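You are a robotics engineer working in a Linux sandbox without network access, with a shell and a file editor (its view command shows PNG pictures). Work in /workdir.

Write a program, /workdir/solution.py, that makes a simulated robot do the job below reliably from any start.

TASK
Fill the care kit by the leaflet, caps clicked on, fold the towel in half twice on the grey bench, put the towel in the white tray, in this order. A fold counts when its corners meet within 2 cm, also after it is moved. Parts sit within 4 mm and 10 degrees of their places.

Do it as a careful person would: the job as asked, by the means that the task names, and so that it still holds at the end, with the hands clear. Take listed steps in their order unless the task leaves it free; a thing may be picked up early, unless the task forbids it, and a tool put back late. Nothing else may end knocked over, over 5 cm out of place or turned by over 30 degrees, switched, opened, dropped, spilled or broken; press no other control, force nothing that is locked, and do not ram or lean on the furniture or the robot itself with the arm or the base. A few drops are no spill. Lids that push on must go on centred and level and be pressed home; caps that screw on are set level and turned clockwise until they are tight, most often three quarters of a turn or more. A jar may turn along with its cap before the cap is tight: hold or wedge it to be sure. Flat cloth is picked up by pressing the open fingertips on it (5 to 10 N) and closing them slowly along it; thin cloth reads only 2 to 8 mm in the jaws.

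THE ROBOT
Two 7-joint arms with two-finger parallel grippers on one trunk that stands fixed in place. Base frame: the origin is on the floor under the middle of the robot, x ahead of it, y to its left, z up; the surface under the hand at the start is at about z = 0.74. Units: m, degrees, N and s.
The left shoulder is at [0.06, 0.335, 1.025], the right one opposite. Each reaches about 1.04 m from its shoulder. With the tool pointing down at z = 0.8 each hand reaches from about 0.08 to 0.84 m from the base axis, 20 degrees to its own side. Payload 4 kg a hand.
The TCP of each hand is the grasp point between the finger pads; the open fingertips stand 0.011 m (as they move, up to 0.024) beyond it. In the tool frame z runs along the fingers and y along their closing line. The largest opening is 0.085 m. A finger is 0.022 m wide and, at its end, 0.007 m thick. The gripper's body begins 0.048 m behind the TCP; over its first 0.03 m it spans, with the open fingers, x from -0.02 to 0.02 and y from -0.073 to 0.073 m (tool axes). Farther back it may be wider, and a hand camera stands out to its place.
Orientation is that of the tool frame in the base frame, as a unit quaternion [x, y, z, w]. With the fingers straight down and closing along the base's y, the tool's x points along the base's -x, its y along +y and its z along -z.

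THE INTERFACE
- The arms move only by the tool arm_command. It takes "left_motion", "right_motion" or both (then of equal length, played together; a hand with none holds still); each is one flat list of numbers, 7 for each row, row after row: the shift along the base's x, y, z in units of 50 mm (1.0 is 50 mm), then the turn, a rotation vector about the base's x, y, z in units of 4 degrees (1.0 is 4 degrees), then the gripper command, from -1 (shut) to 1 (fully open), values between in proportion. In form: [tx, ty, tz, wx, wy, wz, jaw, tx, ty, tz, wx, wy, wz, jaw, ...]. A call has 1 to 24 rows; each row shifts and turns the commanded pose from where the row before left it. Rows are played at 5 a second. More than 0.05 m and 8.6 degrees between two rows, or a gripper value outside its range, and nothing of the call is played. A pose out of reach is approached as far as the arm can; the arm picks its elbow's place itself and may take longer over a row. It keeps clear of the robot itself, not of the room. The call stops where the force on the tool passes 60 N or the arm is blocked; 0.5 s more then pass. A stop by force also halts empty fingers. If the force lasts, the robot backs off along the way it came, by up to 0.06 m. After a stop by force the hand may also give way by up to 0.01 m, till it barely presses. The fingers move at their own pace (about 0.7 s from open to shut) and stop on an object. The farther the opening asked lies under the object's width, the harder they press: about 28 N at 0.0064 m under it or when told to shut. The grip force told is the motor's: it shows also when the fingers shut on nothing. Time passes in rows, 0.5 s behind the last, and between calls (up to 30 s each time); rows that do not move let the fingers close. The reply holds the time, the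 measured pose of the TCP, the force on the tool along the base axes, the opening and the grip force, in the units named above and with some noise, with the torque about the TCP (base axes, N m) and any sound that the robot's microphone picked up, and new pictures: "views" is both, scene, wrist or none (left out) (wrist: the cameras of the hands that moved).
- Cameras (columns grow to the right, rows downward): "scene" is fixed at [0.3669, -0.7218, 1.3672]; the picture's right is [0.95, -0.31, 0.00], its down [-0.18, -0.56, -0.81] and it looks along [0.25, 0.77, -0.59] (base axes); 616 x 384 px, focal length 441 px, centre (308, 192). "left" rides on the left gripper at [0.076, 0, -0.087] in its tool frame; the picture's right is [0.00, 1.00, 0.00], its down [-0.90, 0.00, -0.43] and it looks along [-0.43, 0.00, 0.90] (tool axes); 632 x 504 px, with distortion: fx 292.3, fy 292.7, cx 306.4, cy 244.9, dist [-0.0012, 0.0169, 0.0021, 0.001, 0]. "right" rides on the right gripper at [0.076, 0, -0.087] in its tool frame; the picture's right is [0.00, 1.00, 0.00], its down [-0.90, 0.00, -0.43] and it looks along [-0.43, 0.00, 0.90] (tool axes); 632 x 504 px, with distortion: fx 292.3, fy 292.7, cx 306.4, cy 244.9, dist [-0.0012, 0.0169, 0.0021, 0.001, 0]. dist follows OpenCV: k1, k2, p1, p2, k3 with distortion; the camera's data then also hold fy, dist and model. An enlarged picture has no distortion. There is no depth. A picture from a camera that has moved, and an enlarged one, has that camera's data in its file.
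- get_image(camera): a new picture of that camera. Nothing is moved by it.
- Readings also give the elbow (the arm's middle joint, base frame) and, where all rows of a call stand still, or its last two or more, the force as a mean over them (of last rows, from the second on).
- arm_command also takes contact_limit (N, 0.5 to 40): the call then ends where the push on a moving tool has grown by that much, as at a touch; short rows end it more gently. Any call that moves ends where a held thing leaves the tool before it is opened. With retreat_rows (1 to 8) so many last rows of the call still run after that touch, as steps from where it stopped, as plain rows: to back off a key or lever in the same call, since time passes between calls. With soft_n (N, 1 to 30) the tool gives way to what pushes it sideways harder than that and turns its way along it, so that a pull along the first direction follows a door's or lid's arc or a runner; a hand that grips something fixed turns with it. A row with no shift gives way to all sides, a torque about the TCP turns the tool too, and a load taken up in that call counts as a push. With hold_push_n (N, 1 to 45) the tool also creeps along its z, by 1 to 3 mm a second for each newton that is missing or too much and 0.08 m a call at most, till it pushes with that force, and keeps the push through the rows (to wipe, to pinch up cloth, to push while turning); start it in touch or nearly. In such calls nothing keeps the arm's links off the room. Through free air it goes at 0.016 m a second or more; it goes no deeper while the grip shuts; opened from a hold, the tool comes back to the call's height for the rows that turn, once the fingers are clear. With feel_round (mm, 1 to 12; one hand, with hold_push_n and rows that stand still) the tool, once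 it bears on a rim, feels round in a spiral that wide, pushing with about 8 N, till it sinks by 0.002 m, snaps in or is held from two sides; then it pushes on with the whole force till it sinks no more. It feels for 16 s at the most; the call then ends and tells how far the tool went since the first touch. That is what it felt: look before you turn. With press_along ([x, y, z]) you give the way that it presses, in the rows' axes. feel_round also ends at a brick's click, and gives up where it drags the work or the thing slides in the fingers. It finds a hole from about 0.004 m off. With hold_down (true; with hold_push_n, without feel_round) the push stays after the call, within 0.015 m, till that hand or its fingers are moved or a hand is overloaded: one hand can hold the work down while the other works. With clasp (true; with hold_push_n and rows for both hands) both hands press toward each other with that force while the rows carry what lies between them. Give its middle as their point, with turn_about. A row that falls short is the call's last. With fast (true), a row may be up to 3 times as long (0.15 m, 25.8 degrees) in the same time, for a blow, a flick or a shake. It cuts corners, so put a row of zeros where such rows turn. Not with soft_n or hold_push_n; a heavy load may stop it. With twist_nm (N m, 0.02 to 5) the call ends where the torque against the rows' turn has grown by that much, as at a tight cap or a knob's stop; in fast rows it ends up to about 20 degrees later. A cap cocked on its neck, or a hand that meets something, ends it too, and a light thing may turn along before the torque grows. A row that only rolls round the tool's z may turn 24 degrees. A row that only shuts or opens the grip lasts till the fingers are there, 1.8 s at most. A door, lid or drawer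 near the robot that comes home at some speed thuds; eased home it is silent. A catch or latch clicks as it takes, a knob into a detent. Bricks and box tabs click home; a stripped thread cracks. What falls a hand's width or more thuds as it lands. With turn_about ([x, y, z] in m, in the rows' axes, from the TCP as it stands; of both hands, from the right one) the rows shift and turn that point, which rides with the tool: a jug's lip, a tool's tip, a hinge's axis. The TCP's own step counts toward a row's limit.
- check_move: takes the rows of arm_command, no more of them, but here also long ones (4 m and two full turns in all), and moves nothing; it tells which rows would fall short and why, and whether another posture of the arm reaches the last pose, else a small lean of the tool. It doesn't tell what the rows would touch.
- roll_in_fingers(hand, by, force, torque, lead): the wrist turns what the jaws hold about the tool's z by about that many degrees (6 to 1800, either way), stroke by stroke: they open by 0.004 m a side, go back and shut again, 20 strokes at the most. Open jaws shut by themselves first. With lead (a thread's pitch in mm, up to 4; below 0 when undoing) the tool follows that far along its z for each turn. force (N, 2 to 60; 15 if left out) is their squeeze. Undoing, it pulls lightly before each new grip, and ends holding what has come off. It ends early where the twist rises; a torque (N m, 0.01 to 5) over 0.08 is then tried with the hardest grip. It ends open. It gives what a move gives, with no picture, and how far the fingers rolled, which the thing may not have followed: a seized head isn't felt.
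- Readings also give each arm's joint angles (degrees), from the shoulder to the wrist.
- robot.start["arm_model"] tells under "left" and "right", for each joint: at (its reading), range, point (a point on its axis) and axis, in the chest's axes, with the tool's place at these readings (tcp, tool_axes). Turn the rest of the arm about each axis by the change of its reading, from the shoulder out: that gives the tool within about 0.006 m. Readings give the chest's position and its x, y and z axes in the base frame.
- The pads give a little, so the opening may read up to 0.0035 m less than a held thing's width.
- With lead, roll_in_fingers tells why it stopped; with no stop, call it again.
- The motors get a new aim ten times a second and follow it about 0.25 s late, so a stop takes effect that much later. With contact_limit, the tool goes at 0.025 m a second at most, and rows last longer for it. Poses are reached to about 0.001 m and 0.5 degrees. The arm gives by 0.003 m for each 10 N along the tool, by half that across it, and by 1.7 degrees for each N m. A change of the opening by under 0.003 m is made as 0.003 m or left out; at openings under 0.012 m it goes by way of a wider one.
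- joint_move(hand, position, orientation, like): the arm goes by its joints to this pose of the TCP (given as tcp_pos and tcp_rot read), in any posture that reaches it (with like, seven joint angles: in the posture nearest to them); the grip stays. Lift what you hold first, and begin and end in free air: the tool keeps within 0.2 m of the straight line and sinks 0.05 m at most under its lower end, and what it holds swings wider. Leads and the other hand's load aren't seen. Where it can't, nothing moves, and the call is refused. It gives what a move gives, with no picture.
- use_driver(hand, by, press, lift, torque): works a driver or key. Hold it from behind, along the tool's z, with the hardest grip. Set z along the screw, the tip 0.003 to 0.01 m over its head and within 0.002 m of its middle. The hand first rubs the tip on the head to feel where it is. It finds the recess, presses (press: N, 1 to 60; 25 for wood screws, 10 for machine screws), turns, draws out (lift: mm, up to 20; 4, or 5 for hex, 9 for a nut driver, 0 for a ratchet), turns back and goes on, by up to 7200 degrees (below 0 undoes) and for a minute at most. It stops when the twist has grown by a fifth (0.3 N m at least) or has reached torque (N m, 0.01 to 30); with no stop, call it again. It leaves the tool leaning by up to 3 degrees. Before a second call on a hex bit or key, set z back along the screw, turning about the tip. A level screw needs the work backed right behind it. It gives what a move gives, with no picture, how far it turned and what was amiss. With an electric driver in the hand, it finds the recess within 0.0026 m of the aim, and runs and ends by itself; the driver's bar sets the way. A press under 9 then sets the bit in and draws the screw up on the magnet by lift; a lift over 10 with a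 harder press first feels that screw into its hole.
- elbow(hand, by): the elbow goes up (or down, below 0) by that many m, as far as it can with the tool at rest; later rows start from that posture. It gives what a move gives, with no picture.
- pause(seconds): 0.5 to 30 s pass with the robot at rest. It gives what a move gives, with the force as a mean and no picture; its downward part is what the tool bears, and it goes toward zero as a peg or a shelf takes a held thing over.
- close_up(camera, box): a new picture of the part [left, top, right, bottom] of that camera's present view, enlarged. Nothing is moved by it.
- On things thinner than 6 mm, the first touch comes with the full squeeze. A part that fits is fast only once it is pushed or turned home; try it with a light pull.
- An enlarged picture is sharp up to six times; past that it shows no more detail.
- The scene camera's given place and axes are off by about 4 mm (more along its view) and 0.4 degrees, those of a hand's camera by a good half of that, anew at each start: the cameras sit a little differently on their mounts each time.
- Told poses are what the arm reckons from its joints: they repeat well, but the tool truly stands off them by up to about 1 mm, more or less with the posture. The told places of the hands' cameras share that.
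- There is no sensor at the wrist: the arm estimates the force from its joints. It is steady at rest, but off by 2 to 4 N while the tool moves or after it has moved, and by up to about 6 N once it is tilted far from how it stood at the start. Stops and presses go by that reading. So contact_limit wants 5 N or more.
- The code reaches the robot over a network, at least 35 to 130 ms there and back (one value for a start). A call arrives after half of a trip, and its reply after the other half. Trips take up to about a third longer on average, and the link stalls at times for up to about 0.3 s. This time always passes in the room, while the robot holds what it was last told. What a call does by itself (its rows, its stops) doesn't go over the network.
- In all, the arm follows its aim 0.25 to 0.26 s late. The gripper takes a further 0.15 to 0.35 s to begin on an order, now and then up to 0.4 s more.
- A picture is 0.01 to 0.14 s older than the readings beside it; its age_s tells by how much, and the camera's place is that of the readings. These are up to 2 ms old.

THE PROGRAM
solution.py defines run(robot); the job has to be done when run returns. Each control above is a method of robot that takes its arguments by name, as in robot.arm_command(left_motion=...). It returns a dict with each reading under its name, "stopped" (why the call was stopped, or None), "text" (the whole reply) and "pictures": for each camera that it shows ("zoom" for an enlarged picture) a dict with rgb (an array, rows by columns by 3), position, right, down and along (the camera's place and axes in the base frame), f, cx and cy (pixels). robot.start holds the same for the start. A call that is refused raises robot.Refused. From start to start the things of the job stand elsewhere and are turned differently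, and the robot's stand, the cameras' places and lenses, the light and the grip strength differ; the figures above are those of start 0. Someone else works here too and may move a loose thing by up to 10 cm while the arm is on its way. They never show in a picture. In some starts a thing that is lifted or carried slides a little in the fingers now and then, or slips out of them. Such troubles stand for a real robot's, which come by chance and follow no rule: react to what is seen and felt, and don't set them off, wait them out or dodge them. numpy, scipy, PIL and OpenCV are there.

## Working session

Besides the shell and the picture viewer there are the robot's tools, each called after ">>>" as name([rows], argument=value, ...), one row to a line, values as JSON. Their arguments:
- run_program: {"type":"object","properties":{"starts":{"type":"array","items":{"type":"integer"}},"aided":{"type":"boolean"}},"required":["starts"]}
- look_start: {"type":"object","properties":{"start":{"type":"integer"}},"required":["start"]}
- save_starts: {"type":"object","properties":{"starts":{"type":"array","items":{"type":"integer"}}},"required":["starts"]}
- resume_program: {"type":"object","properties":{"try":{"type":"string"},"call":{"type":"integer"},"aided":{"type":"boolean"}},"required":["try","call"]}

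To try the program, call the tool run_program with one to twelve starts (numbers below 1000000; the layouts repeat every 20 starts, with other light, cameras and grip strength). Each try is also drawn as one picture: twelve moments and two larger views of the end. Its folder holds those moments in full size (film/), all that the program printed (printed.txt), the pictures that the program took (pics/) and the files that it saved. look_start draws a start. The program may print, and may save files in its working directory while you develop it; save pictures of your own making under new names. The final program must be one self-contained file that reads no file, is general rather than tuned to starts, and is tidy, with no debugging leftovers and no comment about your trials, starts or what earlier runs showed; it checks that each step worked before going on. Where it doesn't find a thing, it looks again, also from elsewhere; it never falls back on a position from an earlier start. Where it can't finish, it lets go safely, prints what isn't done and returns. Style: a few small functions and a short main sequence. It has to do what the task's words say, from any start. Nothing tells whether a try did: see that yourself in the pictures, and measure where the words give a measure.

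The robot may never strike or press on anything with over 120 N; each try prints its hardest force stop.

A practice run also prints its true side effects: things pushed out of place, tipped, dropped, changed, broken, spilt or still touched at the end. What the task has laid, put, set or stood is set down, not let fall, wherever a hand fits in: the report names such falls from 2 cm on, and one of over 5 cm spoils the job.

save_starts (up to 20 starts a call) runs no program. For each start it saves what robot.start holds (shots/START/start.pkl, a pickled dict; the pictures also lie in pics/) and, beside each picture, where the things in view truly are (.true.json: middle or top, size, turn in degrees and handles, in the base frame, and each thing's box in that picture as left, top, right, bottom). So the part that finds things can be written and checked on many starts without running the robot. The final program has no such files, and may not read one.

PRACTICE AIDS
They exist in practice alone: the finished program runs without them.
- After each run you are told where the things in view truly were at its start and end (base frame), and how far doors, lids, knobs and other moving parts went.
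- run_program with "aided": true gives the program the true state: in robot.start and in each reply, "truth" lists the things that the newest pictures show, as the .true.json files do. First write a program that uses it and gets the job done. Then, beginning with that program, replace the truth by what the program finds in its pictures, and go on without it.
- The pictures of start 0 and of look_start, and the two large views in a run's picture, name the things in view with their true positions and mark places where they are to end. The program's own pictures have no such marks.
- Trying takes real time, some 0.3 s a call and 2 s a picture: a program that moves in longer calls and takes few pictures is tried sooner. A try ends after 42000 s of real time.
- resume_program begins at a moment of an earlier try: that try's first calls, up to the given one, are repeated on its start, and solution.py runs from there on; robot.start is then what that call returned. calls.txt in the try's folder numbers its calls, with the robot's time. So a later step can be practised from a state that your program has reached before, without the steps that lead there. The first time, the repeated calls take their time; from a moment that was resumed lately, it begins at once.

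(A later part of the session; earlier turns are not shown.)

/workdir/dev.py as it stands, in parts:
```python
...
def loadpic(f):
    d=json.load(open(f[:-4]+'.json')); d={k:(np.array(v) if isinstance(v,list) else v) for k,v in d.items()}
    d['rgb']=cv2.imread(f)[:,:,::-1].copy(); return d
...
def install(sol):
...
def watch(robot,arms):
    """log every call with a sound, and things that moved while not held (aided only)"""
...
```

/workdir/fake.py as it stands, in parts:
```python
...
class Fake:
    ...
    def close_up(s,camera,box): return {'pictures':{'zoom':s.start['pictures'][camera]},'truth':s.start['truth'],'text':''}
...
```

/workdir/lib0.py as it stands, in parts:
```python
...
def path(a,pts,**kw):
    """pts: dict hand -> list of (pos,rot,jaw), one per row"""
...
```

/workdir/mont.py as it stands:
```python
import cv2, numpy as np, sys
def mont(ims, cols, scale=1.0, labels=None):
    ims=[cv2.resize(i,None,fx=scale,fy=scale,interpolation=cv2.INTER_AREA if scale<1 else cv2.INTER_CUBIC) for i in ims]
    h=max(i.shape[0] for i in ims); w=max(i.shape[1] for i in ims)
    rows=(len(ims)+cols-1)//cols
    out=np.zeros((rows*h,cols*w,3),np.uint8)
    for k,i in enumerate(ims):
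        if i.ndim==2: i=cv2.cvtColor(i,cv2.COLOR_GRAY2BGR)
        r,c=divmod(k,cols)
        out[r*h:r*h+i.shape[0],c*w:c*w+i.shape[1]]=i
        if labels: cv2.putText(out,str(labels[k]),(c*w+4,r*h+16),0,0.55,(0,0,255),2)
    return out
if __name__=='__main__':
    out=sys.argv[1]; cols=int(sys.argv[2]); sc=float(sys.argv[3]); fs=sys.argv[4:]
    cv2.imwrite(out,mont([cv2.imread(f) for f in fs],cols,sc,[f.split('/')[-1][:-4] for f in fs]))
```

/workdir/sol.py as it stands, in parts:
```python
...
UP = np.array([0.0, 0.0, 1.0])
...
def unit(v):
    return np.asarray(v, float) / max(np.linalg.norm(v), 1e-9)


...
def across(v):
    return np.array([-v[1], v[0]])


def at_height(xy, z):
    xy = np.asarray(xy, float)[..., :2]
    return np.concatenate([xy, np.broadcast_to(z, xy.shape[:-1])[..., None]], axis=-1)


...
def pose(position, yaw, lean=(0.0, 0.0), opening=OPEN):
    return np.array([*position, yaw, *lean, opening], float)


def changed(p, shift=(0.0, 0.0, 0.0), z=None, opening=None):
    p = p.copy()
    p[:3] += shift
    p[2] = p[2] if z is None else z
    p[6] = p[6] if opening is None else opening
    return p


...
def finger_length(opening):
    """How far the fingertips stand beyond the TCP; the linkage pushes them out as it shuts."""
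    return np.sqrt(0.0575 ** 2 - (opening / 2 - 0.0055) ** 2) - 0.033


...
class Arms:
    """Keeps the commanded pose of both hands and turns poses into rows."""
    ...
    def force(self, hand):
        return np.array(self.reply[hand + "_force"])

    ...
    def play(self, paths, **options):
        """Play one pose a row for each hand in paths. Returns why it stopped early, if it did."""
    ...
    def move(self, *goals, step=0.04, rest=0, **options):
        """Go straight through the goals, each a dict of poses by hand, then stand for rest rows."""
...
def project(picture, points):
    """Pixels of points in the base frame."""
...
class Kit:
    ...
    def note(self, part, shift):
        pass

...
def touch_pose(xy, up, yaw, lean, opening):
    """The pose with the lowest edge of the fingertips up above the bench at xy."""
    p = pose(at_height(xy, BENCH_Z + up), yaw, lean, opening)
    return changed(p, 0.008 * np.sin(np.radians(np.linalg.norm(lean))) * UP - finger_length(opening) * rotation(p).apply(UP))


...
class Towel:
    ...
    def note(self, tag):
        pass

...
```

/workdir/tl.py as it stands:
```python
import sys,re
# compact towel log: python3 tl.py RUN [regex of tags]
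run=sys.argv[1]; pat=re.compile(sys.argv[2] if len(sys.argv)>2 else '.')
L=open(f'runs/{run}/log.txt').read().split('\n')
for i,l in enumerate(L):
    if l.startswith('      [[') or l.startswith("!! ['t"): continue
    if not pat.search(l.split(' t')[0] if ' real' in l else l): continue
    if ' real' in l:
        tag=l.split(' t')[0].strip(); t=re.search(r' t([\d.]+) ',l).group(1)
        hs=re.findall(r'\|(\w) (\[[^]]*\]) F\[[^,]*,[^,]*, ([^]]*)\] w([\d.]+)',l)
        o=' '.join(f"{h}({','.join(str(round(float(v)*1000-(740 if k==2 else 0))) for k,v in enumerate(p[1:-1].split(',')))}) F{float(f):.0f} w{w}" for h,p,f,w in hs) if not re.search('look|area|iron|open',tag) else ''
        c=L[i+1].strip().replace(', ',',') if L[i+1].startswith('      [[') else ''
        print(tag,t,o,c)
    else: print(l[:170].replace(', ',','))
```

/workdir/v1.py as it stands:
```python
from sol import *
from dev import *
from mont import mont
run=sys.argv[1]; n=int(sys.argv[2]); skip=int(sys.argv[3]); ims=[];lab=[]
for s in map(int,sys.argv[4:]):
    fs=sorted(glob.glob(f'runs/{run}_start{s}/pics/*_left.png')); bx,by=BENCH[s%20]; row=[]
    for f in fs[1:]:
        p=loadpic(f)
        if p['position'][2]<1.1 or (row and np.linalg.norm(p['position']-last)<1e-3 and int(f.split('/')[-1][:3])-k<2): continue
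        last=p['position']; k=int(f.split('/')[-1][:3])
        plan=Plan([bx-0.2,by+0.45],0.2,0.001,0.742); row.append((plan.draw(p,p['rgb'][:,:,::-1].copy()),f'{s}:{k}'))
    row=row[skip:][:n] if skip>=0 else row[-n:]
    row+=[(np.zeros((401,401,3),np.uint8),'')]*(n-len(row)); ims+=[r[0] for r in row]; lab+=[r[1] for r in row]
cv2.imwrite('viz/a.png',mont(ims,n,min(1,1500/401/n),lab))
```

```bash
cd /workdir; python3 v1.py 019 7 -1 1 4 8 15 18 2; python3 tl.py 019_start1 | cut -c1-190
```

```text
look area 0.0233 6.8  [[596,22,2],[560,118,1],[413,60,2],[461,-16,1]] 0.29 0.838
[([0.413,-0.031],97,0.25),([0.592,-0.004],125,0.03),([0.627,0.033],78,0.51),([0.558,0.15],63,0.08),([0.439,0.128],93,0.38),([0.383,0.045],109,0.37)
down 11.7 l(607,30,23) F7 w44.4 r(418,-6,24) F8 w44.4 [[594,20,5],[560,118,1],[413,60,2],[461,-16,1]] 0.29 0.824
shut 14.5 l(603,48,26) F7 w3.6 r(416,14,26) F9 w3.2 [[586,45,17],[560,117,1],[409,64,2],[479,6,1]] 0.24 0.816
lifted 18.5 l(270,260,335) F-1 w2.7 r(269,73,336) F-1 w3.2 [[269,241,326],[293,245,102],[233,32,178],[294,87,280]] 0.17 1.088
span 0.268
laid 27.7 l(574,302,30) F0 w2.7 r(575,32,30) F-1 w3.2 [[573,283,20],[340,226,5],[446,-48,3],[599,85,1]] 0.72 0.781
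open 29.5  [[590,274,1],[340,225,5],[445,-51,3],[600,84,1]] 0.76 0.764
look area 0.0650 33.4  [[590,274,1],[340,225,5],[445,-51,3],[600,84,1]] 0.76 0.764
[([0.445,-0.054],90,0.98),([0.584,-0.011],108,0.31),([0.595,0.299],84,0.72),([0.339,0.223],90,0.97)]
down 39.6 l(360,212,23) F12 w45.2 r(455,-31,23) F9 w44.4 [[590,274,1],[340,225,5],[446,-51,3],[600,84,1]] 0.76 0.764
shut 42.6 l(379,219,26) F13 w7.7 r(475,-23,26) F7 w6.5 [[589,275,1],[371,234,8],[477,-24,14],[601,84,1]] 0.68 0.764
lifted 46.0 l(613,294,334) F1 w2.4 r(611,36,335) F0 w2.4 [[600,279,50],[612,308,314],[612,33,327],[607,31,79]] 0.14 1.067
span 0.263
laid 53.5 l(309,299,31) F1 w2.4 r(310,35,30) F2 w2.4 [[568,290,1],[307,314,12],[310,31,23],[552,19,1]] 0.87 0.765
open 55.4  [[567,290,1],[286,311,1],[286,36,21],[551,19,1]] 0.89 0.761
look area 0.0778 61.2  [[567,290,1],[286,311,1],[275,38,16],[551,19,1]] 0.9 0.759
[([0.277,0.031],84,0.11),([0.552,0.014],88,0.89),([0.573,0.294],91,0.94),([0.287,0.316],68,0.27)]
down 68.0 l(551,279,23) F6 w44.0 r(534,28,23) F10 w44.0 [[571,306,1],[286,311,1],[275,38,16],[552,20,1]] 0.91 0.759
shut 71.0 l(532,281,26) F9 w8.3 r(515,30,26) F8 w7.1 [[532,304,24],[286,311,1],[276,35,16],[517,25,1]] 0.84 0.764
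lifted 74.4 l(268,289,335) F-0 w8.0 r(271,42,333) F0 w2.4 [[272,310,333],[263,320,56],[263,33,51],[271,36,310]] 0.12 1.073
span 0.259
laid 82.0 l(576,297,29) F1 w8.0 r(575,37,30) F3 w2.4 [[580,315,24],[308,304,1],[324,16,16],[575,31,8]] 0.93 0.764
open 83.6  [[599,319,4],[308,304,1],[325,16,16],[590,34,2]] 0.96 0.756
look area 0.0830 89.3  [[599,319,4],[308,304,1],[325,16,16],[590,34,2]] 0.96 0.756
[([0.326,0.006],101,0.43),([0.591,0.025],98,0.72),([0.598,0.316],60,0.03),([0.31,0.306],84,0.86)]
down 94.0 l(331,291,22) F18 w45.6 r(345,23,23) F13 w45.2 [[599,319,4],[310,305,1],[325,16,14],[590,34,2]] 0.96 0.756
shut 96.9 l(350,292,26) F12 w5.3 r(365,26,26) F9 w2.7 [[596,323,2],[348,306,3],[365,23,15],[592,37,2]] 0.85 0.762
lifted 99.7 l(378,298,333) F-1 w2.4 r(378,35,333) F-2 w2.7 [[396,306,40],[378,312,311],[377,31,323],[383,20,68]] 0.11 1.066
span 0.27
half 105.0 l(558,302,153) F1 w2.4 r(559,30,152) F0 w2.7 [[379,303,4],[557,316,130],[558,28,142],[416,18,15]] 0.59 0.884
   corner left [([0.381,0.304],83,0.82)]
   corner right [([0.406,0.019],103,0.64)]
back 107.8 l(442,296,84) F1 w2.4 r(465,25,84) F-1 w2.7 [[379,303,4],[440,309,61],[464,23,73],[415,19,15]] 0.48 0.815
   corner left [([0.38,0.303],79,0.68)]
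   corner right [([0.41,0.018],105,0.54)]
back 110.0 l(400,296,32) F1 w2.4 r(429,25,33) F1 w2.7 [[371,303,4],[398,310,10],[428,23,22],[415,19,15]] 0.47 0.764
laid 110.0 l(400,296,32) F1 w2.4 r(429,25,33) F1 w2.7 [[371,303,4],[398,310,10],[428,23,22],[415,19,15]] 0.47 0.764
open 112.0  [[370,303,4],[384,307,5],[412,23,19],[408,20,12]] 0.48 0.762
fold1 area 0.0405 116.0  [[370,303,4],[384,307,5],[412,23,19],[408,20,12]] 0.48 0.762
[([0.407,0.014],95,0.83),([0.538,0.003],75,0.51),([0.518,0.311],87,0.93),([0.369,0.303],87,0.2)]
down 123.7 l(525,24,25) F8 w44.4 r(422,33,25) F10 w43.5 [[370,301,4],[382,304,4],[416,42,21],[403,19,8]] 0.48 0.762
shut 126.5 l(528,44,27) F10 w3.2 r(425,54,28) F12 w6.5 [[371,300,3],[384,302,4],[422,56,26],[408,52,2]] 0.43 0.771
lifted 129.3 l(529,5,335) F-0 w3.2 r(430,4,335) F-0 w3.2 [[384,20,43],[378,33,52],[428,4,337],[413,1,309]] 0.08 1.077
span 0.092
half 134.4 l(531,185,154) F0 w3.2 r(428,185,154) F0 w3.2 [[385,10,1],[381,27,9],[427,185,157],[411,183,129]] 0.31 0.897
   corner left [([0.514,0.009],83,0.34)]
   corner right [([0.386,0.007],90,0.43)]
back 137.2 l(501,69,85) F1 w3.2 r(399,67,85) F-1 w3.2 [[386,7,1],[382,23,10],[397,67,88],[381,64,60]] 0.27 0.828
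   corner left [([0.523,0.014],89,0.89)]
   corner right [([0.384,0.024],130,0.0),([0.39,0.003],90,0.56)]
back 139.4 l(507,32,39) F1 w3.2 r(405,24,38) F0 w3.2 [[393,-5,1],[383,12,5],[404,24,41],[388,20,13]] 0.25 0.781
laid 139.4 l(507,32,39) F1 w3.2 r(405,24,38) F0 w3.2 [[393,-5,1],[383,12,5],[404,24,41],[388,20,13]] 0.25 0.781
open 141.2  [[393,-6,1],[383,12,5],[390,21,36],[387,11,6]] 0.26 0.776
fold2 area 0.0219 147.2  [[393,-6,1],[383,12,5],[390,19,36],[387,11,6]] 0.26 0.776
[([0.393,-0.005],97,0.23),([0.515,0.008],100,0.16),([0.519,0.153],93,0.93),([0.359,0.145],75,0.45)]
down 156.9 l(421,448,311) F1 w83.6 r(442,130,24) F6 w44.9 [[393,-6,1],[383,12,5],[390,20,36],[387,11,6]] 0.26 0.776
shut 159.7 l(421,449,311) F-0 w83.6 r(443,110,28) F9 w3.6 [[375,0,1],[368,21,5],[380,28,34],[372,18,7]] 0.22 0.774
carried 162.7 l(421,449,311) F-0 w83.6 r(445,46,184) F-1 w3.2 [[379,47,37],[387,48,43],[397,-1,72],[380,34,47]] 0.09 0.927
laid 166.4 l(421,449,311) F-0 w83.6 r(440,146,35) F-0 w3.2 [[374,32,1],[379,53,1],[364,63,26],[368,38,8]] 0.24 0.779
open 168.2  [[374,28,1],[379,49,1],[364,56,24],[369,34,8]] 0.27 0.77
end area 0.0232 174.7  [[374,28,1],[379,49,1],[364,56,24],[369,34,8]] 0.27 0.77
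[([0.367,0.033],103,0.23),([0.52,0.164],101,0.71),([0.398,0.185],99,0.16),([0.353,0.054],130,0.01)]
```

View /workdir/viz/a.png

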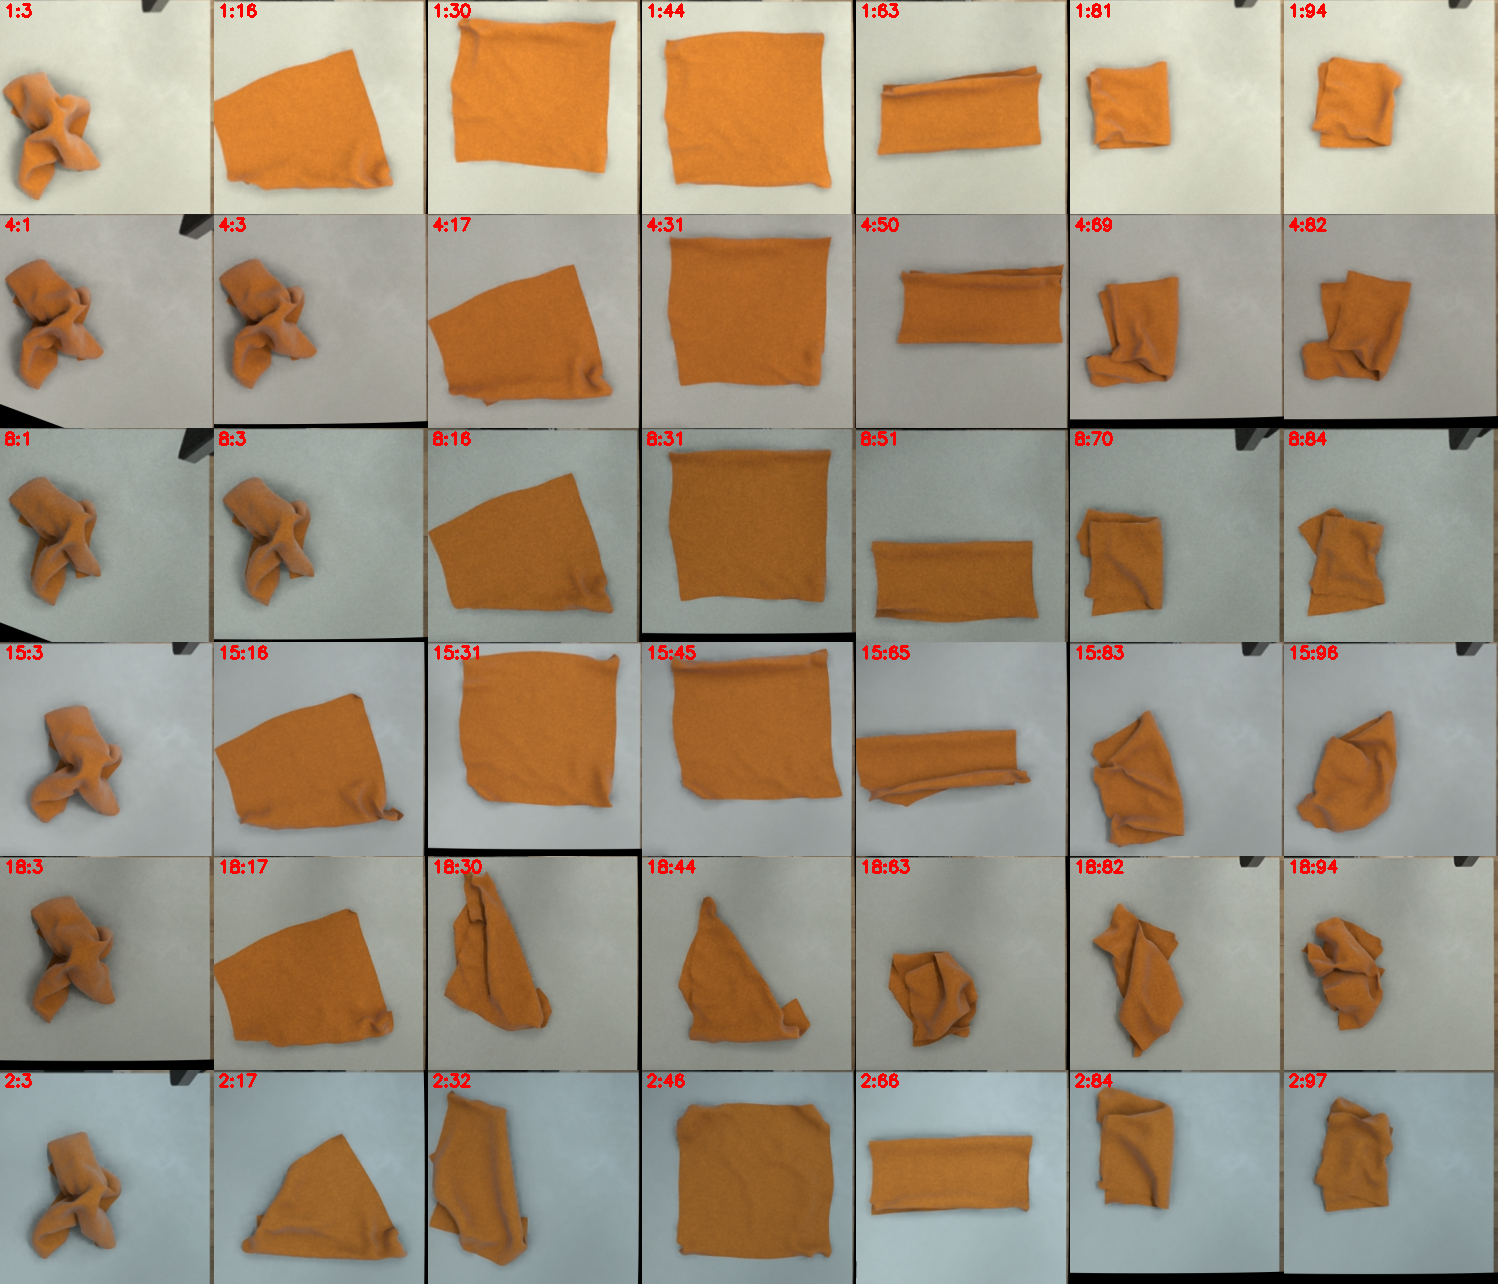

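```bash
cd /workdir && for s in 4 8 2; do echo == $s; python3 tl.py 019_start$s | grep -v '^\[(' | grep -v corner | tail -24 | cut -c1-170; done
```

```text
== 4
lifted 90.9 l(378,298,335) F-1 w2.3 r(377,36,334) F-0 w2.7 [[378,320,72],[377,313,313],[376,20,311],[402,57,52]] 0.15 1.065
span 0.269
half 96.2 l(558,302,152) F0 w2.3 r(559,31,152) F-0 w2.7 [[432,335,28],[558,316,131],[558,16,129],[396,63,2]] 0.55 0.883
back 99.0 l(480,329,84) F0 w2.3 r(458,59,83) F2 w2.7 [[425,338,28],[481,344,62],[456,44,61],[403,63,2]] 0.48 0.815
back 101.2 l(433,332,32) F1 w2.3 r(425,62,32) F2 w2.7 [[403,348,20],[434,347,10],[423,47,9],[403,65,2]] 0.47 0.763
laid 101.2 l(433,332,32) F1 w2.3 r(425,62,32) F2 w2.7 [[403,348,20],[434,347,10],[423,47,9],[403,65,2]] 0.47 0.763
open 102.9  [[396,350,13],[427,345,6],[405,51,3],[404,65,1]] 0.47 0.76
fold1 area 0.0408 106.8  [[396,350,13],[427,345,6],[405,51,3],[404,65,1]] 0.47 0.76
down 114.1 l(525,60,23) F6 w44.9 r(422,66,24) F11 w44.5 [[396,350,13],[428,344,6],[395,54,2],[403,65,1]] 0.5 0.759
shut 127.4 l(526,61,25) F9 w7.0 r(423,69,26) F8 w5.5 [[408,340,13],[439,331,6],[400,68,2],[407,70,0]] 0.46 0.76
lifted 130.4 l(529,5,336) F-0 w5.9 r(431,5,335) F-1 w2.3 [[522,1,13],[462,3,44],[409,3,309],[526,-50,218]] 0.11 1.07
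span 0.095
half 135.6 l(532,184,154) F2 w5.9 r(429,184,154) F1 w2.3 [[532,16,1],[455,21,18],[406,182,129],[507,113,44]] 0.35 0.887
back 138.3 l(552,95,85) F-0 w5.9 r(450,79,85) F1 w2.3 [[555,31,1],[454,21,19],[428,73,59],[470,137,2]] 0.33 0.818
back 140.5 l(552,55,39) F-0 w6.2 r(450,41,38) F1 w2.3 [[561,26,6],[449,19,18],[428,36,13],[473,129,2]] 0.31 0.78
laid 140.5 l(552,55,39) F-0 w6.2 r(450,41,38) F1 w2.3 [[561,26,6],[449,19,18],[428,36,13],[473,129,2]] 0.31 0.78
open 142.3  [[562,24,9],[445,18,16],[432,29,9],[473,133,2]] 0.32 0.783
fold2 area 0.0272 148.6  [[564,26,9],[445,18,16],[433,29,10],[473,133,2]] 0.33 0.785
down 158.1 l(421,449,310) F0 w84.6 r(509,144,24) F6 w43.7 [[563,25,8],[445,18,16],[432,28,10],[468,128,2]] 0.33 0.786
shut 162.2 l(421,449,310) F0 w84.6 r(510,144,27) F7 w9.0 [[562,26,10],[441,29,17],[424,52,6],[463,127,11]] 0.31 0.785
carried 165.5 l(421,449,310) F0 w84.6 r(504,60,184) F-0 w8.2 [[543,19,1],[431,50,27],[434,78,60],[463,77,130]] 0.14 0.918
laid 169.2 l(421,449,310) F0 w84.6 r(510,159,36) F2 w8.2 [[545,24,1],[428,36,14],[409,84,1],[459,137,15]] 0.32 0.787
open 170.8  [[546,24,1],[429,32,15],[405,81,1],[454,141,7]] 0.35 0.785
end area 0.0296 177.4  [[546,24,1],[429,32,15],[405,81,1],[454,141,7]] 0.35 0.785
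== 8
lifted 79.5 l(553,231,333) F-1 w1.9 r(553,1,334) F-1 w2.7 [[564,259,320],[547,250,33],[559,-47,50],[554,-14,310]] 0.14 1.064
span 0.252
half 85.1 l(374,243,160) F1 w1.9 r(375,-10,160) F-1 w2.7 [[383,273,147],[552,250,12],[538,-47,14],[376,-26,136]] 0.62 0.891
back 88.3 l(496,227,83) F-1 w1.9 r(486,-26,84) F1 w2.7 [[506,257,71],[550,250,12],[543,-47,14],[486,-41,59]] 0.53 0.814
back 90.7 l(532,227,33) F1 w1.9 r(526,-26,33) F1 w2.7 [[535,259,21],[547,250,14],[550,-48,14],[526,-42,9]] 0.51 0.764
laid 90.7 l(532,227,33) F1 w1.9 r(526,-26,33) F1 w2.7 [[535,259,21],[547,250,14],[550,-48,14],[526,-42,9]] 0.51 0.764
open 92.4  [[553,256,10],[553,250,9],[554,-47,11],[537,-41,3]] 0.52 0.757
fold1 area 0.0433 98.3  [[553,256,10],[553,250,9],[550,-47,13],[537,-41,3]] 0.52 0.757
down 104.5 l(540,-35,26) F10 w35.9 r(422,-40,26) F11 w36.7 [[553,256,10],[553,250,9],[559,-48,4],[549,-42,3]] 0.53 0.755
shut 107.3 l(539,-20,28) F8 w8.9 r(422,-23,26) F10 w5.7 [[555,249,9],[555,242,9],[554,-20,1],[546,-22,12]] 0.46 0.761
lifted 110.2 l(507,-42,335) F-2 w7.6 r(395,-46,335) F1 w5.7 [[548,-30,40],[476,-12,17],[409,-89,225],[515,-46,320]] 0.12 1.066
span 0.107
half 115.4 l(513,135,162) F-3 w7.6 r(390,134,162) F2 w5.1 [[553,-40,5],[431,-40,1],[427,83,44],[519,132,146]] 0.4 0.89
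back 118.5 l(528,26,85) F-0 w7.3 r(406,40,86) F1 w5.1 [[553,-45,5],[431,-40,1],[431,79,6],[533,22,69]] 0.35 0.815
back 121.1 l(511,-27,39) F-0 w7.6 r(388,-38,39) F1 w5.1 [[553,-46,5],[426,-54,1],[429,62,12],[517,-30,23]] 0.31 0.769
laid 121.1 l(511,-27,39) F-0 w7.6 r(388,-38,39) F1 w5.1 [[553,-46,5],[426,-54,1],[429,62,12],[517,-30,23]] 0.31 0.769
open 122.7  [[553,-46,5],[426,-56,1],[430,62,13],[517,-46,25]] 0.31 0.771
fold2 area 0.0265 127.0  [[553,-46,5],[426,-56,1],[430,62,13],[515,-60,1]] 0.32 0.771
down 137.9 l(420,449,309) F2 w84.8 r(449,67,26) F10 w38.9 [[550,-43,5],[425,-55,1],[426,67,7],[513,-58,1]] 0.33 0.771
shut 140.5 l(421,449,309) F2 w84.8 r(451,51,28) F10 w2.7 [[550,-56,4],[420,-65,1],[425,45,3],[505,-61,1]] 0.29 0.788
carried 143.6 l(421,449,309) F2 w84.8 r(452,-20,185) F1 w2.7 [[557,-19,18],[419,-66,1],[428,-19,153],[499,-38,47]] 0.11 0.919
laid 147.5 l(421,449,309) F2 w84.8 r(449,80,37) F2 w2.7 [[552,-40,4],[388,-59,1],[424,74,11],[499,-26,3]] 0.29 0.786
open 149.2  [[553,-42,4],[386,-62,1],[423,63,15],[500,-28,2]] 0.28 0.786
end area 0.0237 155.8  [[553,-43,4],[386,-62,1],[425,68,13],[500,-28,2]] 0.29 0.785
== 2
lifted 122.5 l(583,235,334) F1 w2.4 r(581,-3,334) F-1 w3.2 [[581,-35,65],[582,-23,328],[583,251,313],[578,226,44]] 0.16 1.072
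span 0.252
half 127.7 l(402,242,160) F3 w2.4 r(402,-10,160) F-1 w2.7 [[547,-52,15],[402,-29,155],[402,258,139],[567,232,6]] 0.56 0.897
back 130.4 l(503,218,84) F2 w2.4 r(491,-35,84) F-1 w2.7 [[553,-56,15],[490,-54,79],[504,234,63],[559,233,7]] 0.49 0.822
back 132.6 l(540,218,33) F0 w2.4 r(536,-36,32) F-2 w3.2 [[568,-57,13],[536,-55,27],[540,234,11],[554,237,3]] 0.48 0.77
laid 132.6 l(540,218,33) F0 w2.4 r(536,-36,32) F-2 w3.2 [[568,-57,13],[536,-55,27],[540,234,11],[554,237,3]] 0.48 0.77
open 134.1  [[568,-57,12],[546,-56,20],[563,231,5],[553,236,4]] 0.49 0.766
fold1 area 0.0404 140.6  [[569,-59,4],[554,-56,9],[563,231,5],[553,236,4]] 0.49 0.759
down 147.3 l(557,-42,27) F7 w36.7 r(443,-45,26) F10 w36.7 [[571,-59,2],[553,-55,8],[563,231,5],[553,236,5]] 0.49 0.758
shut 155.9 l(558,-40,28) F9 w4.8 r(443,-44,27) F9 w9.5 [[576,-55,11],[550,-40,18],[572,213,3],[562,220,5]] 0.46 0.763
lifted 158.8 l(531,-41,336) F1 w2.4 r(425,-47,335) F-3 w9.2 [[457,-113,210],[525,-43,325],[554,-21,51],[416,-39,21]] 0.13 1.072
span 0.103
half 163.8 l(540,136,161) F1 w2.4 r(420,135,162) F-0 w9.2 [[475,56,57],[532,136,152],[549,-19,9],[390,-17,1]] 0.39 0.897
back 166.5 l(536,41,86) F2 w2.4 r(417,45,86) F0 w9.2 [[445,57,10],[528,41,76],[549,-19,9],[390,-17,1]] 0.38 0.821
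back 168.6 l(511,-1,40) F-1 w2.4 r(393,-7,40) F-0 w9.2 [[435,48,4],[504,-1,30],[548,-19,10],[386,-23,1]] 0.31 0.778
laid 168.6 l(511,-1,40) F-1 w2.4 r(393,-7,40) F-0 w9.2 [[435,48,4],[504,-1,30],[548,-19,10],[386,-23,1]] 0.31 0.778
open 170.2  [[435,48,5],[503,-21,24],[548,-19,10],[385,-24,1]] 0.32 0.778
fold2 area 0.0279 174.4  [[435,49,5],[503,-31,12],[548,-19,10],[385,-24,1]] 0.33 0.777
down 183.8 l(421,449,310) F-0 w85.2 r(461,84,28) F12 w36.7 [[434,55,3],[507,-29,12],[552,-14,9],[384,-22,1]] 0.34 0.775
shut 191.4 l(421,449,310) F-0 w85.2 r(461,85,29) F7 w5.3 [[434,61,3],[506,-25,14],[551,-10,10],[384,-19,1]] 0.32 0.781
carried 194.5 l(421,449,310) F-0 w85.2 r(459,-1,184) F-2 w4.4 [[461,-17,102],[491,-32,47],[536,27,17],[398,-5,2]] 0.14 0.913
laid 198.3 l(421,449,310) F0 w85.2 r(461,100,36) F0 w4.4 [[491,28,26],[491,-23,19],[557,7,1],[381,5,1]] 0.27 0.78
open 199.9  [[493,20,19],[492,-26,7],[559,5,1],[381,5,1]] 0.28 0.78
end area 0.0236 206.3  [[493,20,19],[492,-26,7],[559,5,1],[381,5,1]] 0.28 0.781
```

```bash
cd /workdir && for s in 18 15; do echo == $s; python3 tl.py 019_start$s 'down|shut|lifted|!!|look' | cut -c1-170; done; python3 tl.py 019_start2 'down|shut|lifted|!!|look' | head -12 | cut -c1-170
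```

```text
== 18
look area 0.0228 6.8  [[532,142,5],[509,238,1],[358,210,2],[391,128,1]] 0.29 0.841
down 12.0 l(542,153,23) F8 w44.6 r(356,145,25) F12 w44.9 [[532,143,6],[506,236,1],[353,210,2],[392,128,1]] 0.29 0.828
shut 15.2 l(543,173,25) F11 w3.3 r(357,167,27) F13 w7.6 [[536,172,1],[504,235,1],[353,217,7],[390,147,1]] 0.25 0.824
lifted 19.4 l(270,358,336) F-1 w3.3 r(270,174,335) F0 w3.3 [[269,355,299],[234,332,101],[246,118,182],[294,195,268]] 0.14 1.076
look area 0.0616 35.0  [[542,399,1],[355,322,9],[458,55,1],[524,161,1]] 0.73 0.773
down 40.7 l(377,318,22) F18 w42.2 r(465,78,23) F12 w44.9 [[542,399,1],[370,323,2],[459,55,3],[524,161,1]] 0.72 0.773
shut 44.4 l(395,324,26) F20 w6.9 r(485,87,26) F13 w2.6 [[545,402,1],[395,332,1],[487,82,16],[521,161,4]] 0.63 0.773
!! stopped in row 5 (left hand): the held thing left the tool; the commanded pose is now the measured one {'left': [0.614,0.39,1.074,270.0,0.0,0.0,0.0],'right': [0
lifted 46.0 l(435,337,116) F-0 w0.0 r(506,94,115) F-0 w2.6 [[547,406,2],[373,251,7],[509,89,105],[520,162,6]] 0.58 0.846
look area 0.0342 60.6  [[496,272,1],[468,161,3],[286,135,20],[511,93,1]] 0.41 0.773
down 65.4 l(551,274,23) F12 w44.9 r(499,111,24) F9 w44.9 [[496,273,1],[468,161,3],[286,135,20],[510,92,1]] 0.41 0.773
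shut 68.8 l(532,280,26) F13 w8.9 r(481,119,27) F12 w3.3 [[494,276,1],[464,163,6],[289,131,22],[477,107,1]] 0.35 0.773
lifted 72.1 l(268,350,334) F-0 w8.9 r(269,184,336) F-1 w3.3 [[249,343,271],[284,220,271],[214,199,82],[270,172,309]] 0.14 1.075
look area 0.0353 86.2  [[517,355,1],[533,200,3],[333,184,23],[596,154,1]] 0.43 0.778
down 91.5 l(553,364,24) F10 w44.9 r(572,164,24) F9 w44.6 [[516,361,1],[534,200,3],[333,183,23],[597,155,0]] 0.44 0.774
shut 94.4 l(534,363,26) F13 w0.0 r(553,162,27) F10 w2.3 [[480,367,6],[520,193,3],[339,128,24],[565,153,1]] 0.4 0.776
!! stopped in row 4 (left hand): the held thing left the tool; the commanded pose is now the measured one {'left': [0.582,0.365,1.075,270.0,-0.0,-4.375,0.0],'right
lifted 95.7 l(530,363,74) F-0 w0.0 r(548,161,73) F1 w2.3 [[478,371,1],[519,191,4],[342,113,20],[551,152,33]] 0.4 0.807
down 119.7 l(590,184,25) F10 w44.9 r(439,153,26) F12 w44.9 [[606,170,2],[526,194,2],[555,184,4],[572,167,10]] 0.26 0.788
shut 123.0 l(586,204,27) F11 w7.9 r(439,171,27) F14 w3.3 [[601,206,4],[525,196,2],[551,182,8],[566,198,11]] 0.23 0.787
lifted 126.0 l(554,105,336) F-1 w6.9 r(406,104,335) F-2 w2.6 [[569,101,310],[418,94,213],[445,24,276],[533,103,319]] 0.19 1.084
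down 151.7 l(420,452,311) F-1 w84.8 r(479,239,27) F7 w45.2 [[625,187,11],[406,256,8],[414,112,1],[590,187,15]] 0.32 0.776
shut 154.3 l(420,451,311) F-1 w84.8 r(478,218,29) F10 w7.6 [[624,169,16],[413,250,8],[415,109,1],[590,171,17]] 0.3 0.783
== 15
look area 0.0222 6.8  [[567,-13,1],[558,96,1],[410,82,2],[431,9,1]] 0.29 0.84
down 11.9 l(571,3,23) F6 w52.4 r(394,21,23) F11 w52.4 [[575,-18,1],[558,96,1],[407,80,1],[431,8,1]] 0.3 0.831
shut 14.6 l(574,28,26) F4 w3.2 r(397,46,27) F12 w4.0 [[579,28,1],[558,96,1],[410,88,1],[436,24,1]] 0.24 0.832
lifted 18.8 l(270,204,336) F-1 w3.2 r(270,28,336) F-0 w4.0 [[271,204,308],[246,180,108],[259,7,177],[293,68,292]] 0.18 1.079
look area 0.0610 33.3  [[563,251,1],[356,182,12],[454,-88,1],[561,37,10]] 0.73 0.768
down 41.3 l(371,165,21) F8 w51.2 r(460,-66,21) F6 w52.8 [[563,251,1],[356,182,12],[454,-88,2],[561,37,10]] 0.73 0.768
shut 44.6 l(395,174,25) F6 w8.9 r(483,-55,25) F9 w7.2 [[564,253,1],[380,189,1],[488,-69,9],[561,38,10]] 0.65 0.766
lifted 47.8 l(614,236,336) F-2 w8.4 r(612,-7,336) F-0 w2.4 [[611,274,69],[603,254,314],[612,-20,320],[601,17,84]] 0.12 1.071
look area 0.0792 63.2  [[553,254,1],[273,257,11],[278,-28,7],[530,18,4]] 0.93 0.768
down 69.2 l(294,246,22) F8 w51.6 r(299,-3,21) F11 w52.8 [[553,254,1],[273,256,11],[275,-27,8],[530,18,4]] 0.93 0.768
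shut 72.4 l(320,246,26) F7 w2.9 r(325,-2,26) F13 w3.2 [[546,287,9],[320,260,8],[325,-22,7],[527,20,1]] 0.81 0.766
lifted 76.0 l(614,240,335) F-2 w2.9 r(613,-9,334) F0 w3.2 [[622,281,76],[614,253,316],[614,-29,315],[596,13,87]] 0.1 1.073
look area 0.0769 89.3  [[539,290,7],[265,257,7],[277,-26,7],[529,21,1]] 0.9 0.765
down 96.7 l(516,275,21) F11 w52.8 r(498,7,22) F10 w53.2 [[540,290,1],[265,257,6],[277,-26,7],[535,18,0]] 0.91 0.765
shut 99.5 l(492,277,25) F9 w2.4 r(473,10,26) F10 w2.9 [[494,292,1],[271,260,5],[281,-30,10],[499,22,3]] 0.83 0.765
lifted 102.7 l(582,249,333) F-0 w2.4 r(583,-15,334) F-0 w2.9 [[583,264,309],[582,223,77],[571,-65,106],[587,-4,282]] 0.12 1.067
down 125.8 l(527,-44,23) F5 w52.0 r(436,-68,24) F11 w52.8 [[515,242,6],[520,212,1],[524,-80,1],[545,-22,5]] 0.41 0.775
shut 128.6 l(521,-20,26) F4 w2.9 r(431,-43,27) F8 w1.9 [[522,239,1],[523,209,1],[508,-73,4],[558,-13,11]] 0.44 0.77
lifted 131.4 l(523,-42,336) F-3 w2.9 r(433,-47,336) F0 w1.9 [[568,-49,73],[454,-50,23],[510,-28,278],[568,-42,314]] 0.14 1.08
down 155.7 l(420,450,309) F-1 w85.2 r(499,76,23) F6 w52.4 [[623,-15,16],[446,-45,1],[523,37,2],[620,11,14]] 0.36 0.778
shut 158.4 l(420,450,309) F-1 w85.2 r(506,52,26) F8 w7.2 [[635,-15,8],[444,-51,1],[525,27,2],[628,12,13]] 0.32 0.781
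look area 0.0225 6.7  [[620,-6,4],[615,103,1],[460,92,2],[479,2,1]] 0.28 0.84
down 14.0 l(626,0,25) F6 w36.4 r(431,62,25) F6 w36.7 [[606,-7,1],[615,101,1],[459,93,3],[478,1,1]] 0.29 0.831
shut 23.0 l(626,-1,26) F8 w4.4 r(432,63,26) F7 w6.5 [[620,0,1],[615,101,1],[459,95,1],[478,1,1]] 0.27 0.825
lifted 27.4 l(319,216,337) F1 w2.7 r(319,16,334) F-3 w3.2 [[319,207,308],[295,203,143],[330,43,255],[375,60,196]] 0.2 1.086
look area 0.0432 43.1  [[640,238,3],[417,152,11],[570,-7,5],[551,68,9]] 0.51 0.772
down 49.0 l(636,254,24) F9 w37.2 r(438,148,24) F8 w36.4 [[641,238,1],[417,152,11],[570,-7,5],[551,68,9]] 0.51 0.772
shut 58.2 l(637,254,26) F8 w8.3 r(440,148,26) F6 w5.3 [[635,251,4],[430,143,14],[570,-2,7],[547,72,6]] 0.49 0.774
lifted 61.7 l(664,226,334) F2 w4.1 r(659,4,334) F-2 w2.4 [[664,227,309],[660,-5,324],[674,15,43],[638,255,84]] 0.13 1.078
!! stopped in row 9 (left hand): the held thing left the tool; the commanded pose is now the measured one {'left': [0.664,0.276,1.074,270.0,0.0,0.0,0.0],'right': [
look area 0.0413 75.8  [[458,-88,1],[338,-39,14],[590,-86,3],[574,71,4]] 0.5 0.777
down 81.7 l(580,-68,24) F6 w36.0 r(355,-38,24) F5 w36.7 [[458,-89,1],[337,-37,15],[591,-86,3],[574,71,4]] 0.5 0.777
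shut 85.8 l(581,-68,25) F7 w8.3 r(356,-36,25) F7 w2.7 [[458,-91,1],[337,-34,1],[590,-71,13],[569,71,4]] 0.48 0.774
```

```bash
cd /workdir
cp solution.py exp_towel2.py; sed -n 44,56p runs/019_start8/calls.txt | cut -c1-150; ls runs/019_start8/pics | tail -30 | tr '\n' ' '
```

```text
44 115.4 s arm_command
45 115.6 s get_image
46 115.8 s get_image
47 118.5 s arm_command
48 118.6 s get_image
49 118.8 s get_image
50 121.1 s arm_command
51 122.7 s arm_command
52 124.3 s arm_command
53 127.0 s arm_command
54 130.2 s arm_command
55 135.5 s arm_command
56 137.9 s arm_command
043_right.json 043_right.png 045_left.json 045_left.png 046_right.json 046_right.png 051_left.json 051_left.png 051_right.json 051_right.png 061_left.json 061_left.png 062_right.json 062_right.png 065_left.json 065_left.png 066_right.json 066_right.png 070_left.json 070_left.png 070_right.json 070_right.png 079_right.json 079_right.png 080_scene.json 080_scene.png 084_left.json 084_left.png 084_right.json 084_right.png 
```

```bash
cd /workdir && grep -n " 98.3 s" runs/019_start8/calls.txt; cat > exp_grip.py <<'E'
import sys; sys.path.insert(0,'/workdir')
import sol, dev, os
from sol import *
dev.install(sol)
def pop():
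    if 'runs/' not in os.getcwd(): return sys.argv[2]
    q=open('/workdir/queue.txt').read().split(); open('/workdir/queue.txt','w').write('\n'.join(q[1:])); return q[0]
def snap(robot,xyz,half=45):
    u=project(SCENE[0],np.array(xyz)); robot.close_up(camera='scene',box=[int(u[0]-half*1.6),int(u[1]-half),int(u[0]+half*1.6),int(u[1]+half)])
SCENE=[dev.loadpic('/workdir/runs/019_start8/pics/080_scene.png')]
def grab(tw,specs,lift=0.09):
    """specs: hand -> (centre, yaw, inward, bite, press, tilt deg (outer finger lower), shift, thickness)"""
    arms=tw.arms
    P={h:touch_pose(np.array(c),th-0.001-0.0003*F,yaw,np.array(inw)*tilt,bite) for h,(c,yaw,inw,bite,F,tilt,sh,th) in specs.items()}
    arms.move({h:changed(p,0.12*UP) for h,p in P.items()},{h:changed(p,0.05*UP) for h,p in P.items()},step=0.05,rest=2)
    free={h:arms.force(h)[2] for h in P}
    arms.move({h:changed(p,0.015*UP) for h,p in P.items()},P,step=0.02,rest=2); tw.note('down')
    paths={}
    for h,p in P.items():
        c,yaw,inw,bite,F,tilt,sh,th=specs[h]
        p[2]+=np.clip((arms.force(h)[2]-free[h]-F)*0.0003,-0.003,0.006)
        op=bite*np.clip(1-np.arange(-1,12)/10,0,1)
        paths[h]=[changed(p,at_height(np.array(inw)*sh*(bite-last)/2+0.0003*(k%2),finger_length(last)-finger_length(bite)),opening=now) for k,(last,now) in enumerate(zip(op,op[1:]))]
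    arms.play(paths); tw.note('shut')
    arms.move({h:changed(arms.pose[h],lift*UP) for h in P},step=0.02); tw.note('up')
def slide(tw,specs):
    arms=tw.arms
    P={h:touch_pose(np.array(c),0.002-0.0003*F,180,(0,0),0.0) for h,(c,F,d) in specs.items()}
    arms.move({h:changed(p,0.12*UP) for h,p in P.items()},{h:changed(p,0.02*UP) for h,p in P.items()},step=0.05,rest=2); tw.note('above')
    arms.move(P,step=0.01,rest=2); tw.note('pressed')
    arms.move({h:changed(p,at_height(specs[h][2],0.)) for h,p in P.items()},step=0.004); tw.note('slid')
    arms.move({h:changed(arms.pose[h],0.05*UP) for h in P},step=0.02); tw.note('off')
def run(robot):
  try:
    arms=Arms(robot); dev.watch(robot,arms); tw=Towel(arms,[0.39,0.11]); v=pop(); dev.log(v); tw.note('start')
    Y=np.array([0,1.])
    if v=='slide':
        slide(tw,{'left':([0.525,0.225],8,[0.015,0]),'right':([0.515,-0.015],3,[0,-0.015])})
        grab(tw,{'left':([0.50,0.20],180,-Y,0.08,10,0,0,0.003),'right':([0.50,0.01],180,Y,0.08,10,0,0,0.003)})
    if v=='hard':
        grab(tw,{'left':([0.528,0.215],180,-Y,0.06,30,0,0,0.003),'right':([0.522,0.0],180,Y,0.06,20,0,0,0.003)})
    if v=='edge60':
        grab(tw,{'left':([0.532,0.228],180,-Y,0.064,10,1.5,1,0.001),'right':([0.526,-0.019],180,Y,0.064,25,1.5,1,0.001)})
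    if v=='straddle':
        d=unit([1,1]); e=unit([1,-1])
        grab(tw,{'left':(np.array([0.553,0.253])-0.022*d,225,across(d),0.066,6,0,0,0.0),'right':(np.array([0.545,-0.044])-0.012*e,135,across(e),0.05,6,0,0,0.0)})
    snap(robot,[0.5,0.1,0.78],75)
  except robot.Refused as e: dev.log('REFUSED',e)
E
cp exp_grip.py solution.py; for v in slide hard edge60 straddle; do python3 fake.py 8 $v 2>&1 | tail -1; done; echo slide hard edge60 straddle > queue.txt
```

```text
38:38 98.3 s arm_command
calls 9 t 17.5
calls 5 t 12.100000000000001
calls 5 t 12.100000000000001
calls 5 t 13.100000000000001
```

>>> resume_program(try="019_start8", call=38, aided=true)

```text
start 8: the program ran to its end; ended at 116 s after 9 calls; force stops 0; side effects: dry towel is still touched; picture: runs/020_start8/film.png
truly, at the start (base frame, m): white tray middle [0.346, -0.428, 0.751], turned -10.0 degrees; lens mist bottle middle [0.406, -0.434, 0.781], turned -10.0 degrees; black dust blower middle [0.293, -0.417, 0.79], turned -10.0 degrees; anti-fog dropper middle [0.277, -0.475, 0.774], turned -10.0 degrees; seal grease pot middle [0.336, -0.485, 0.761], turned -10.0 degrees; purple lens brush middle [0.395, -0.495, 0.773], turned -10.0 degrees; yellow swab tube middle [0.353, -0.425, 0.775], turned -10.0 degrees; blue mist cap middle [0.261, -0.529, 0.756], turned -10.0 degrees; green dropper cap middle [0.393, -0.552, 0.754], turned -10.0 degrees; orange grease lid middle [0.308, -0.537, 0.749], turned -10.0 degrees; purple brush cap middle [0.354, -0.545, 0.757], turned -10.0 degrees; towel middle [0.402, 0.022, 0.769], its own corners [[0.505, -0.005, 0.744], [0.477, 0.084, 0.741], [0.321, 0.021, 0.742], [0.375, -0.054, 0.741]], 29% lying open; grey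 bench top [0.598, -0.336, 0.74], turned 90.0 degrees; white tray top [0.336, -0.482, 0.744], turned -10.0 degrees; care kit leaflet middle [0.722, -0.206, 0.873], turned -85.0 degrees
truly, at the end (base frame, m): white tray middle [0.346, -0.428, 0.751], turned -10.0 degrees; lens mist bottle middle [0.406, -0.434, 0.781], turned -10.0 degrees; black dust blower middle [0.293, -0.417, 0.79], turned -10.0 degrees; anti-fog dropper middle [0.277, -0.475, 0.774], turned -10.0 degrees; seal grease pot middle [0.336, -0.485, 0.761], turned -10.0 degrees; purple lens brush middle [0.395, -0.495, 0.773], turned -10.0 degrees; yellow swab tube middle [0.353, -0.425, 0.775], turned -10.0 degrees; blue mist cap middle [0.261, -0.529, 0.756], turned -10.0 degrees; green dropper cap middle [0.393, -0.552, 0.754], turned -10.0 degrees; orange grease lid middle [0.308, -0.537, 0.749], turned -10.0 degrees; purple brush cap middle [0.354, -0.545, 0.757], turned -10.0 degrees; towel middle [0.499, 0.12, 0.802], its own corners [[0.539, 0.24, 0.818], [0.548, 0.228, 0.807], [0.585, 0.017, 0.748], [0.54, 0.006, 0.795]], 35% lying open; grey bench top [0.598, -0.336, 0.74], turned 90.0 degrees; white tray top [0.336, -0.482, 0.744], turned -10.0 degrees; care kit leaflet middle [0.722, -0.206, 0.873], turned -85.0 degrees
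```

>>> resume_program(try="019_start8", call=38, aided=true)

```text
start 8: the program ran to its end; ended at 117 s after 5 calls; force stops 0; side effects: dry towel is still touched; picture: runs/021_start8/film.png
truly, at the start (base frame, m): white tray middle [0.346, -0.428, 0.751], turned -10.0 degrees; lens mist bottle middle [0.406, -0.434, 0.781], turned -10.0 degrees; black dust blower middle [0.293, -0.417, 0.79], turned -10.0 degrees; anti-fog dropper middle [0.277, -0.475, 0.774], turned -10.0 degrees; seal grease pot middle [0.336, -0.485, 0.761], turned -10.0 degrees; purple lens brush middle [0.395, -0.495, 0.773], turned -10.0 degrees; yellow swab tube middle [0.353, -0.425, 0.775], turned -10.0 degrees; blue mist cap middle [0.261, -0.529, 0.756], turned -10.0 degrees; green dropper cap middle [0.393, -0.552, 0.754], turned -10.0 degrees; orange grease lid middle [0.308, -0.537, 0.749], turned -10.0 degrees; purple brush cap middle [0.354, -0.545, 0.757], turned -10.0 degrees; towel middle [0.402, 0.022, 0.769], its own corners [[0.505, -0.005, 0.744], [0.477, 0.084, 0.741], [0.321, 0.021, 0.742], [0.375, -0.054, 0.741]], 29% lying open; grey bench top [0.598, -0.336, 0.74], turned 90.0 degrees; white tray top [0.336, -0.482, 0.744], turned -10.0 degrees; care kit leaflet middle [0.722, -0.206, 0.873], turned -85.0 degrees
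truly, at the end (base frame, m): white tray middle [0.346, -0.428, 0.751], turned -10.0 degrees; lens mist bottle middle [0.406, -0.434, 0.781], turned -10.0 degrees; black dust blower middle [0.293, -0.417, 0.79], turned -10.0 degrees; anti-fog dropper middle [0.277, -0.475, 0.774], turned -10.0 degrees; seal grease pot middle [0.336, -0.485, 0.761], turned -10.0 degrees; purple lens brush middle [0.395, -0.495, 0.773], turned -10.0 degrees; yellow swab tube middle [0.353, -0.425, 0.775], turned -10.0 degrees; blue mist cap middle [0.261, -0.529, 0.756], turned -10.0 degrees; green dropper cap middle [0.393, -0.552, 0.754], turned -10.0 degrees; orange grease lid middle [0.308, -0.537, 0.749], turned -10.0 degrees; purple brush cap middle [0.354, -0.545, 0.757], turned -10.0 degrees; towel middle [0.501, 0.123, 0.786], its own corners [[0.555, 0.224, 0.814], [0.556, 0.219, 0.81], [0.593, 0.011, 0.748], [0.548, -0.005, 0.813]], 39% lying open; grey bench top [0.598, -0.336, 0.74], turned 90.0 degrees; white tray top [0.336, -0.482, 0.744], turned -10.0 degrees; care kit leaflet middle [0.722, -0.206, 0.873], turned -85.0 degrees
```

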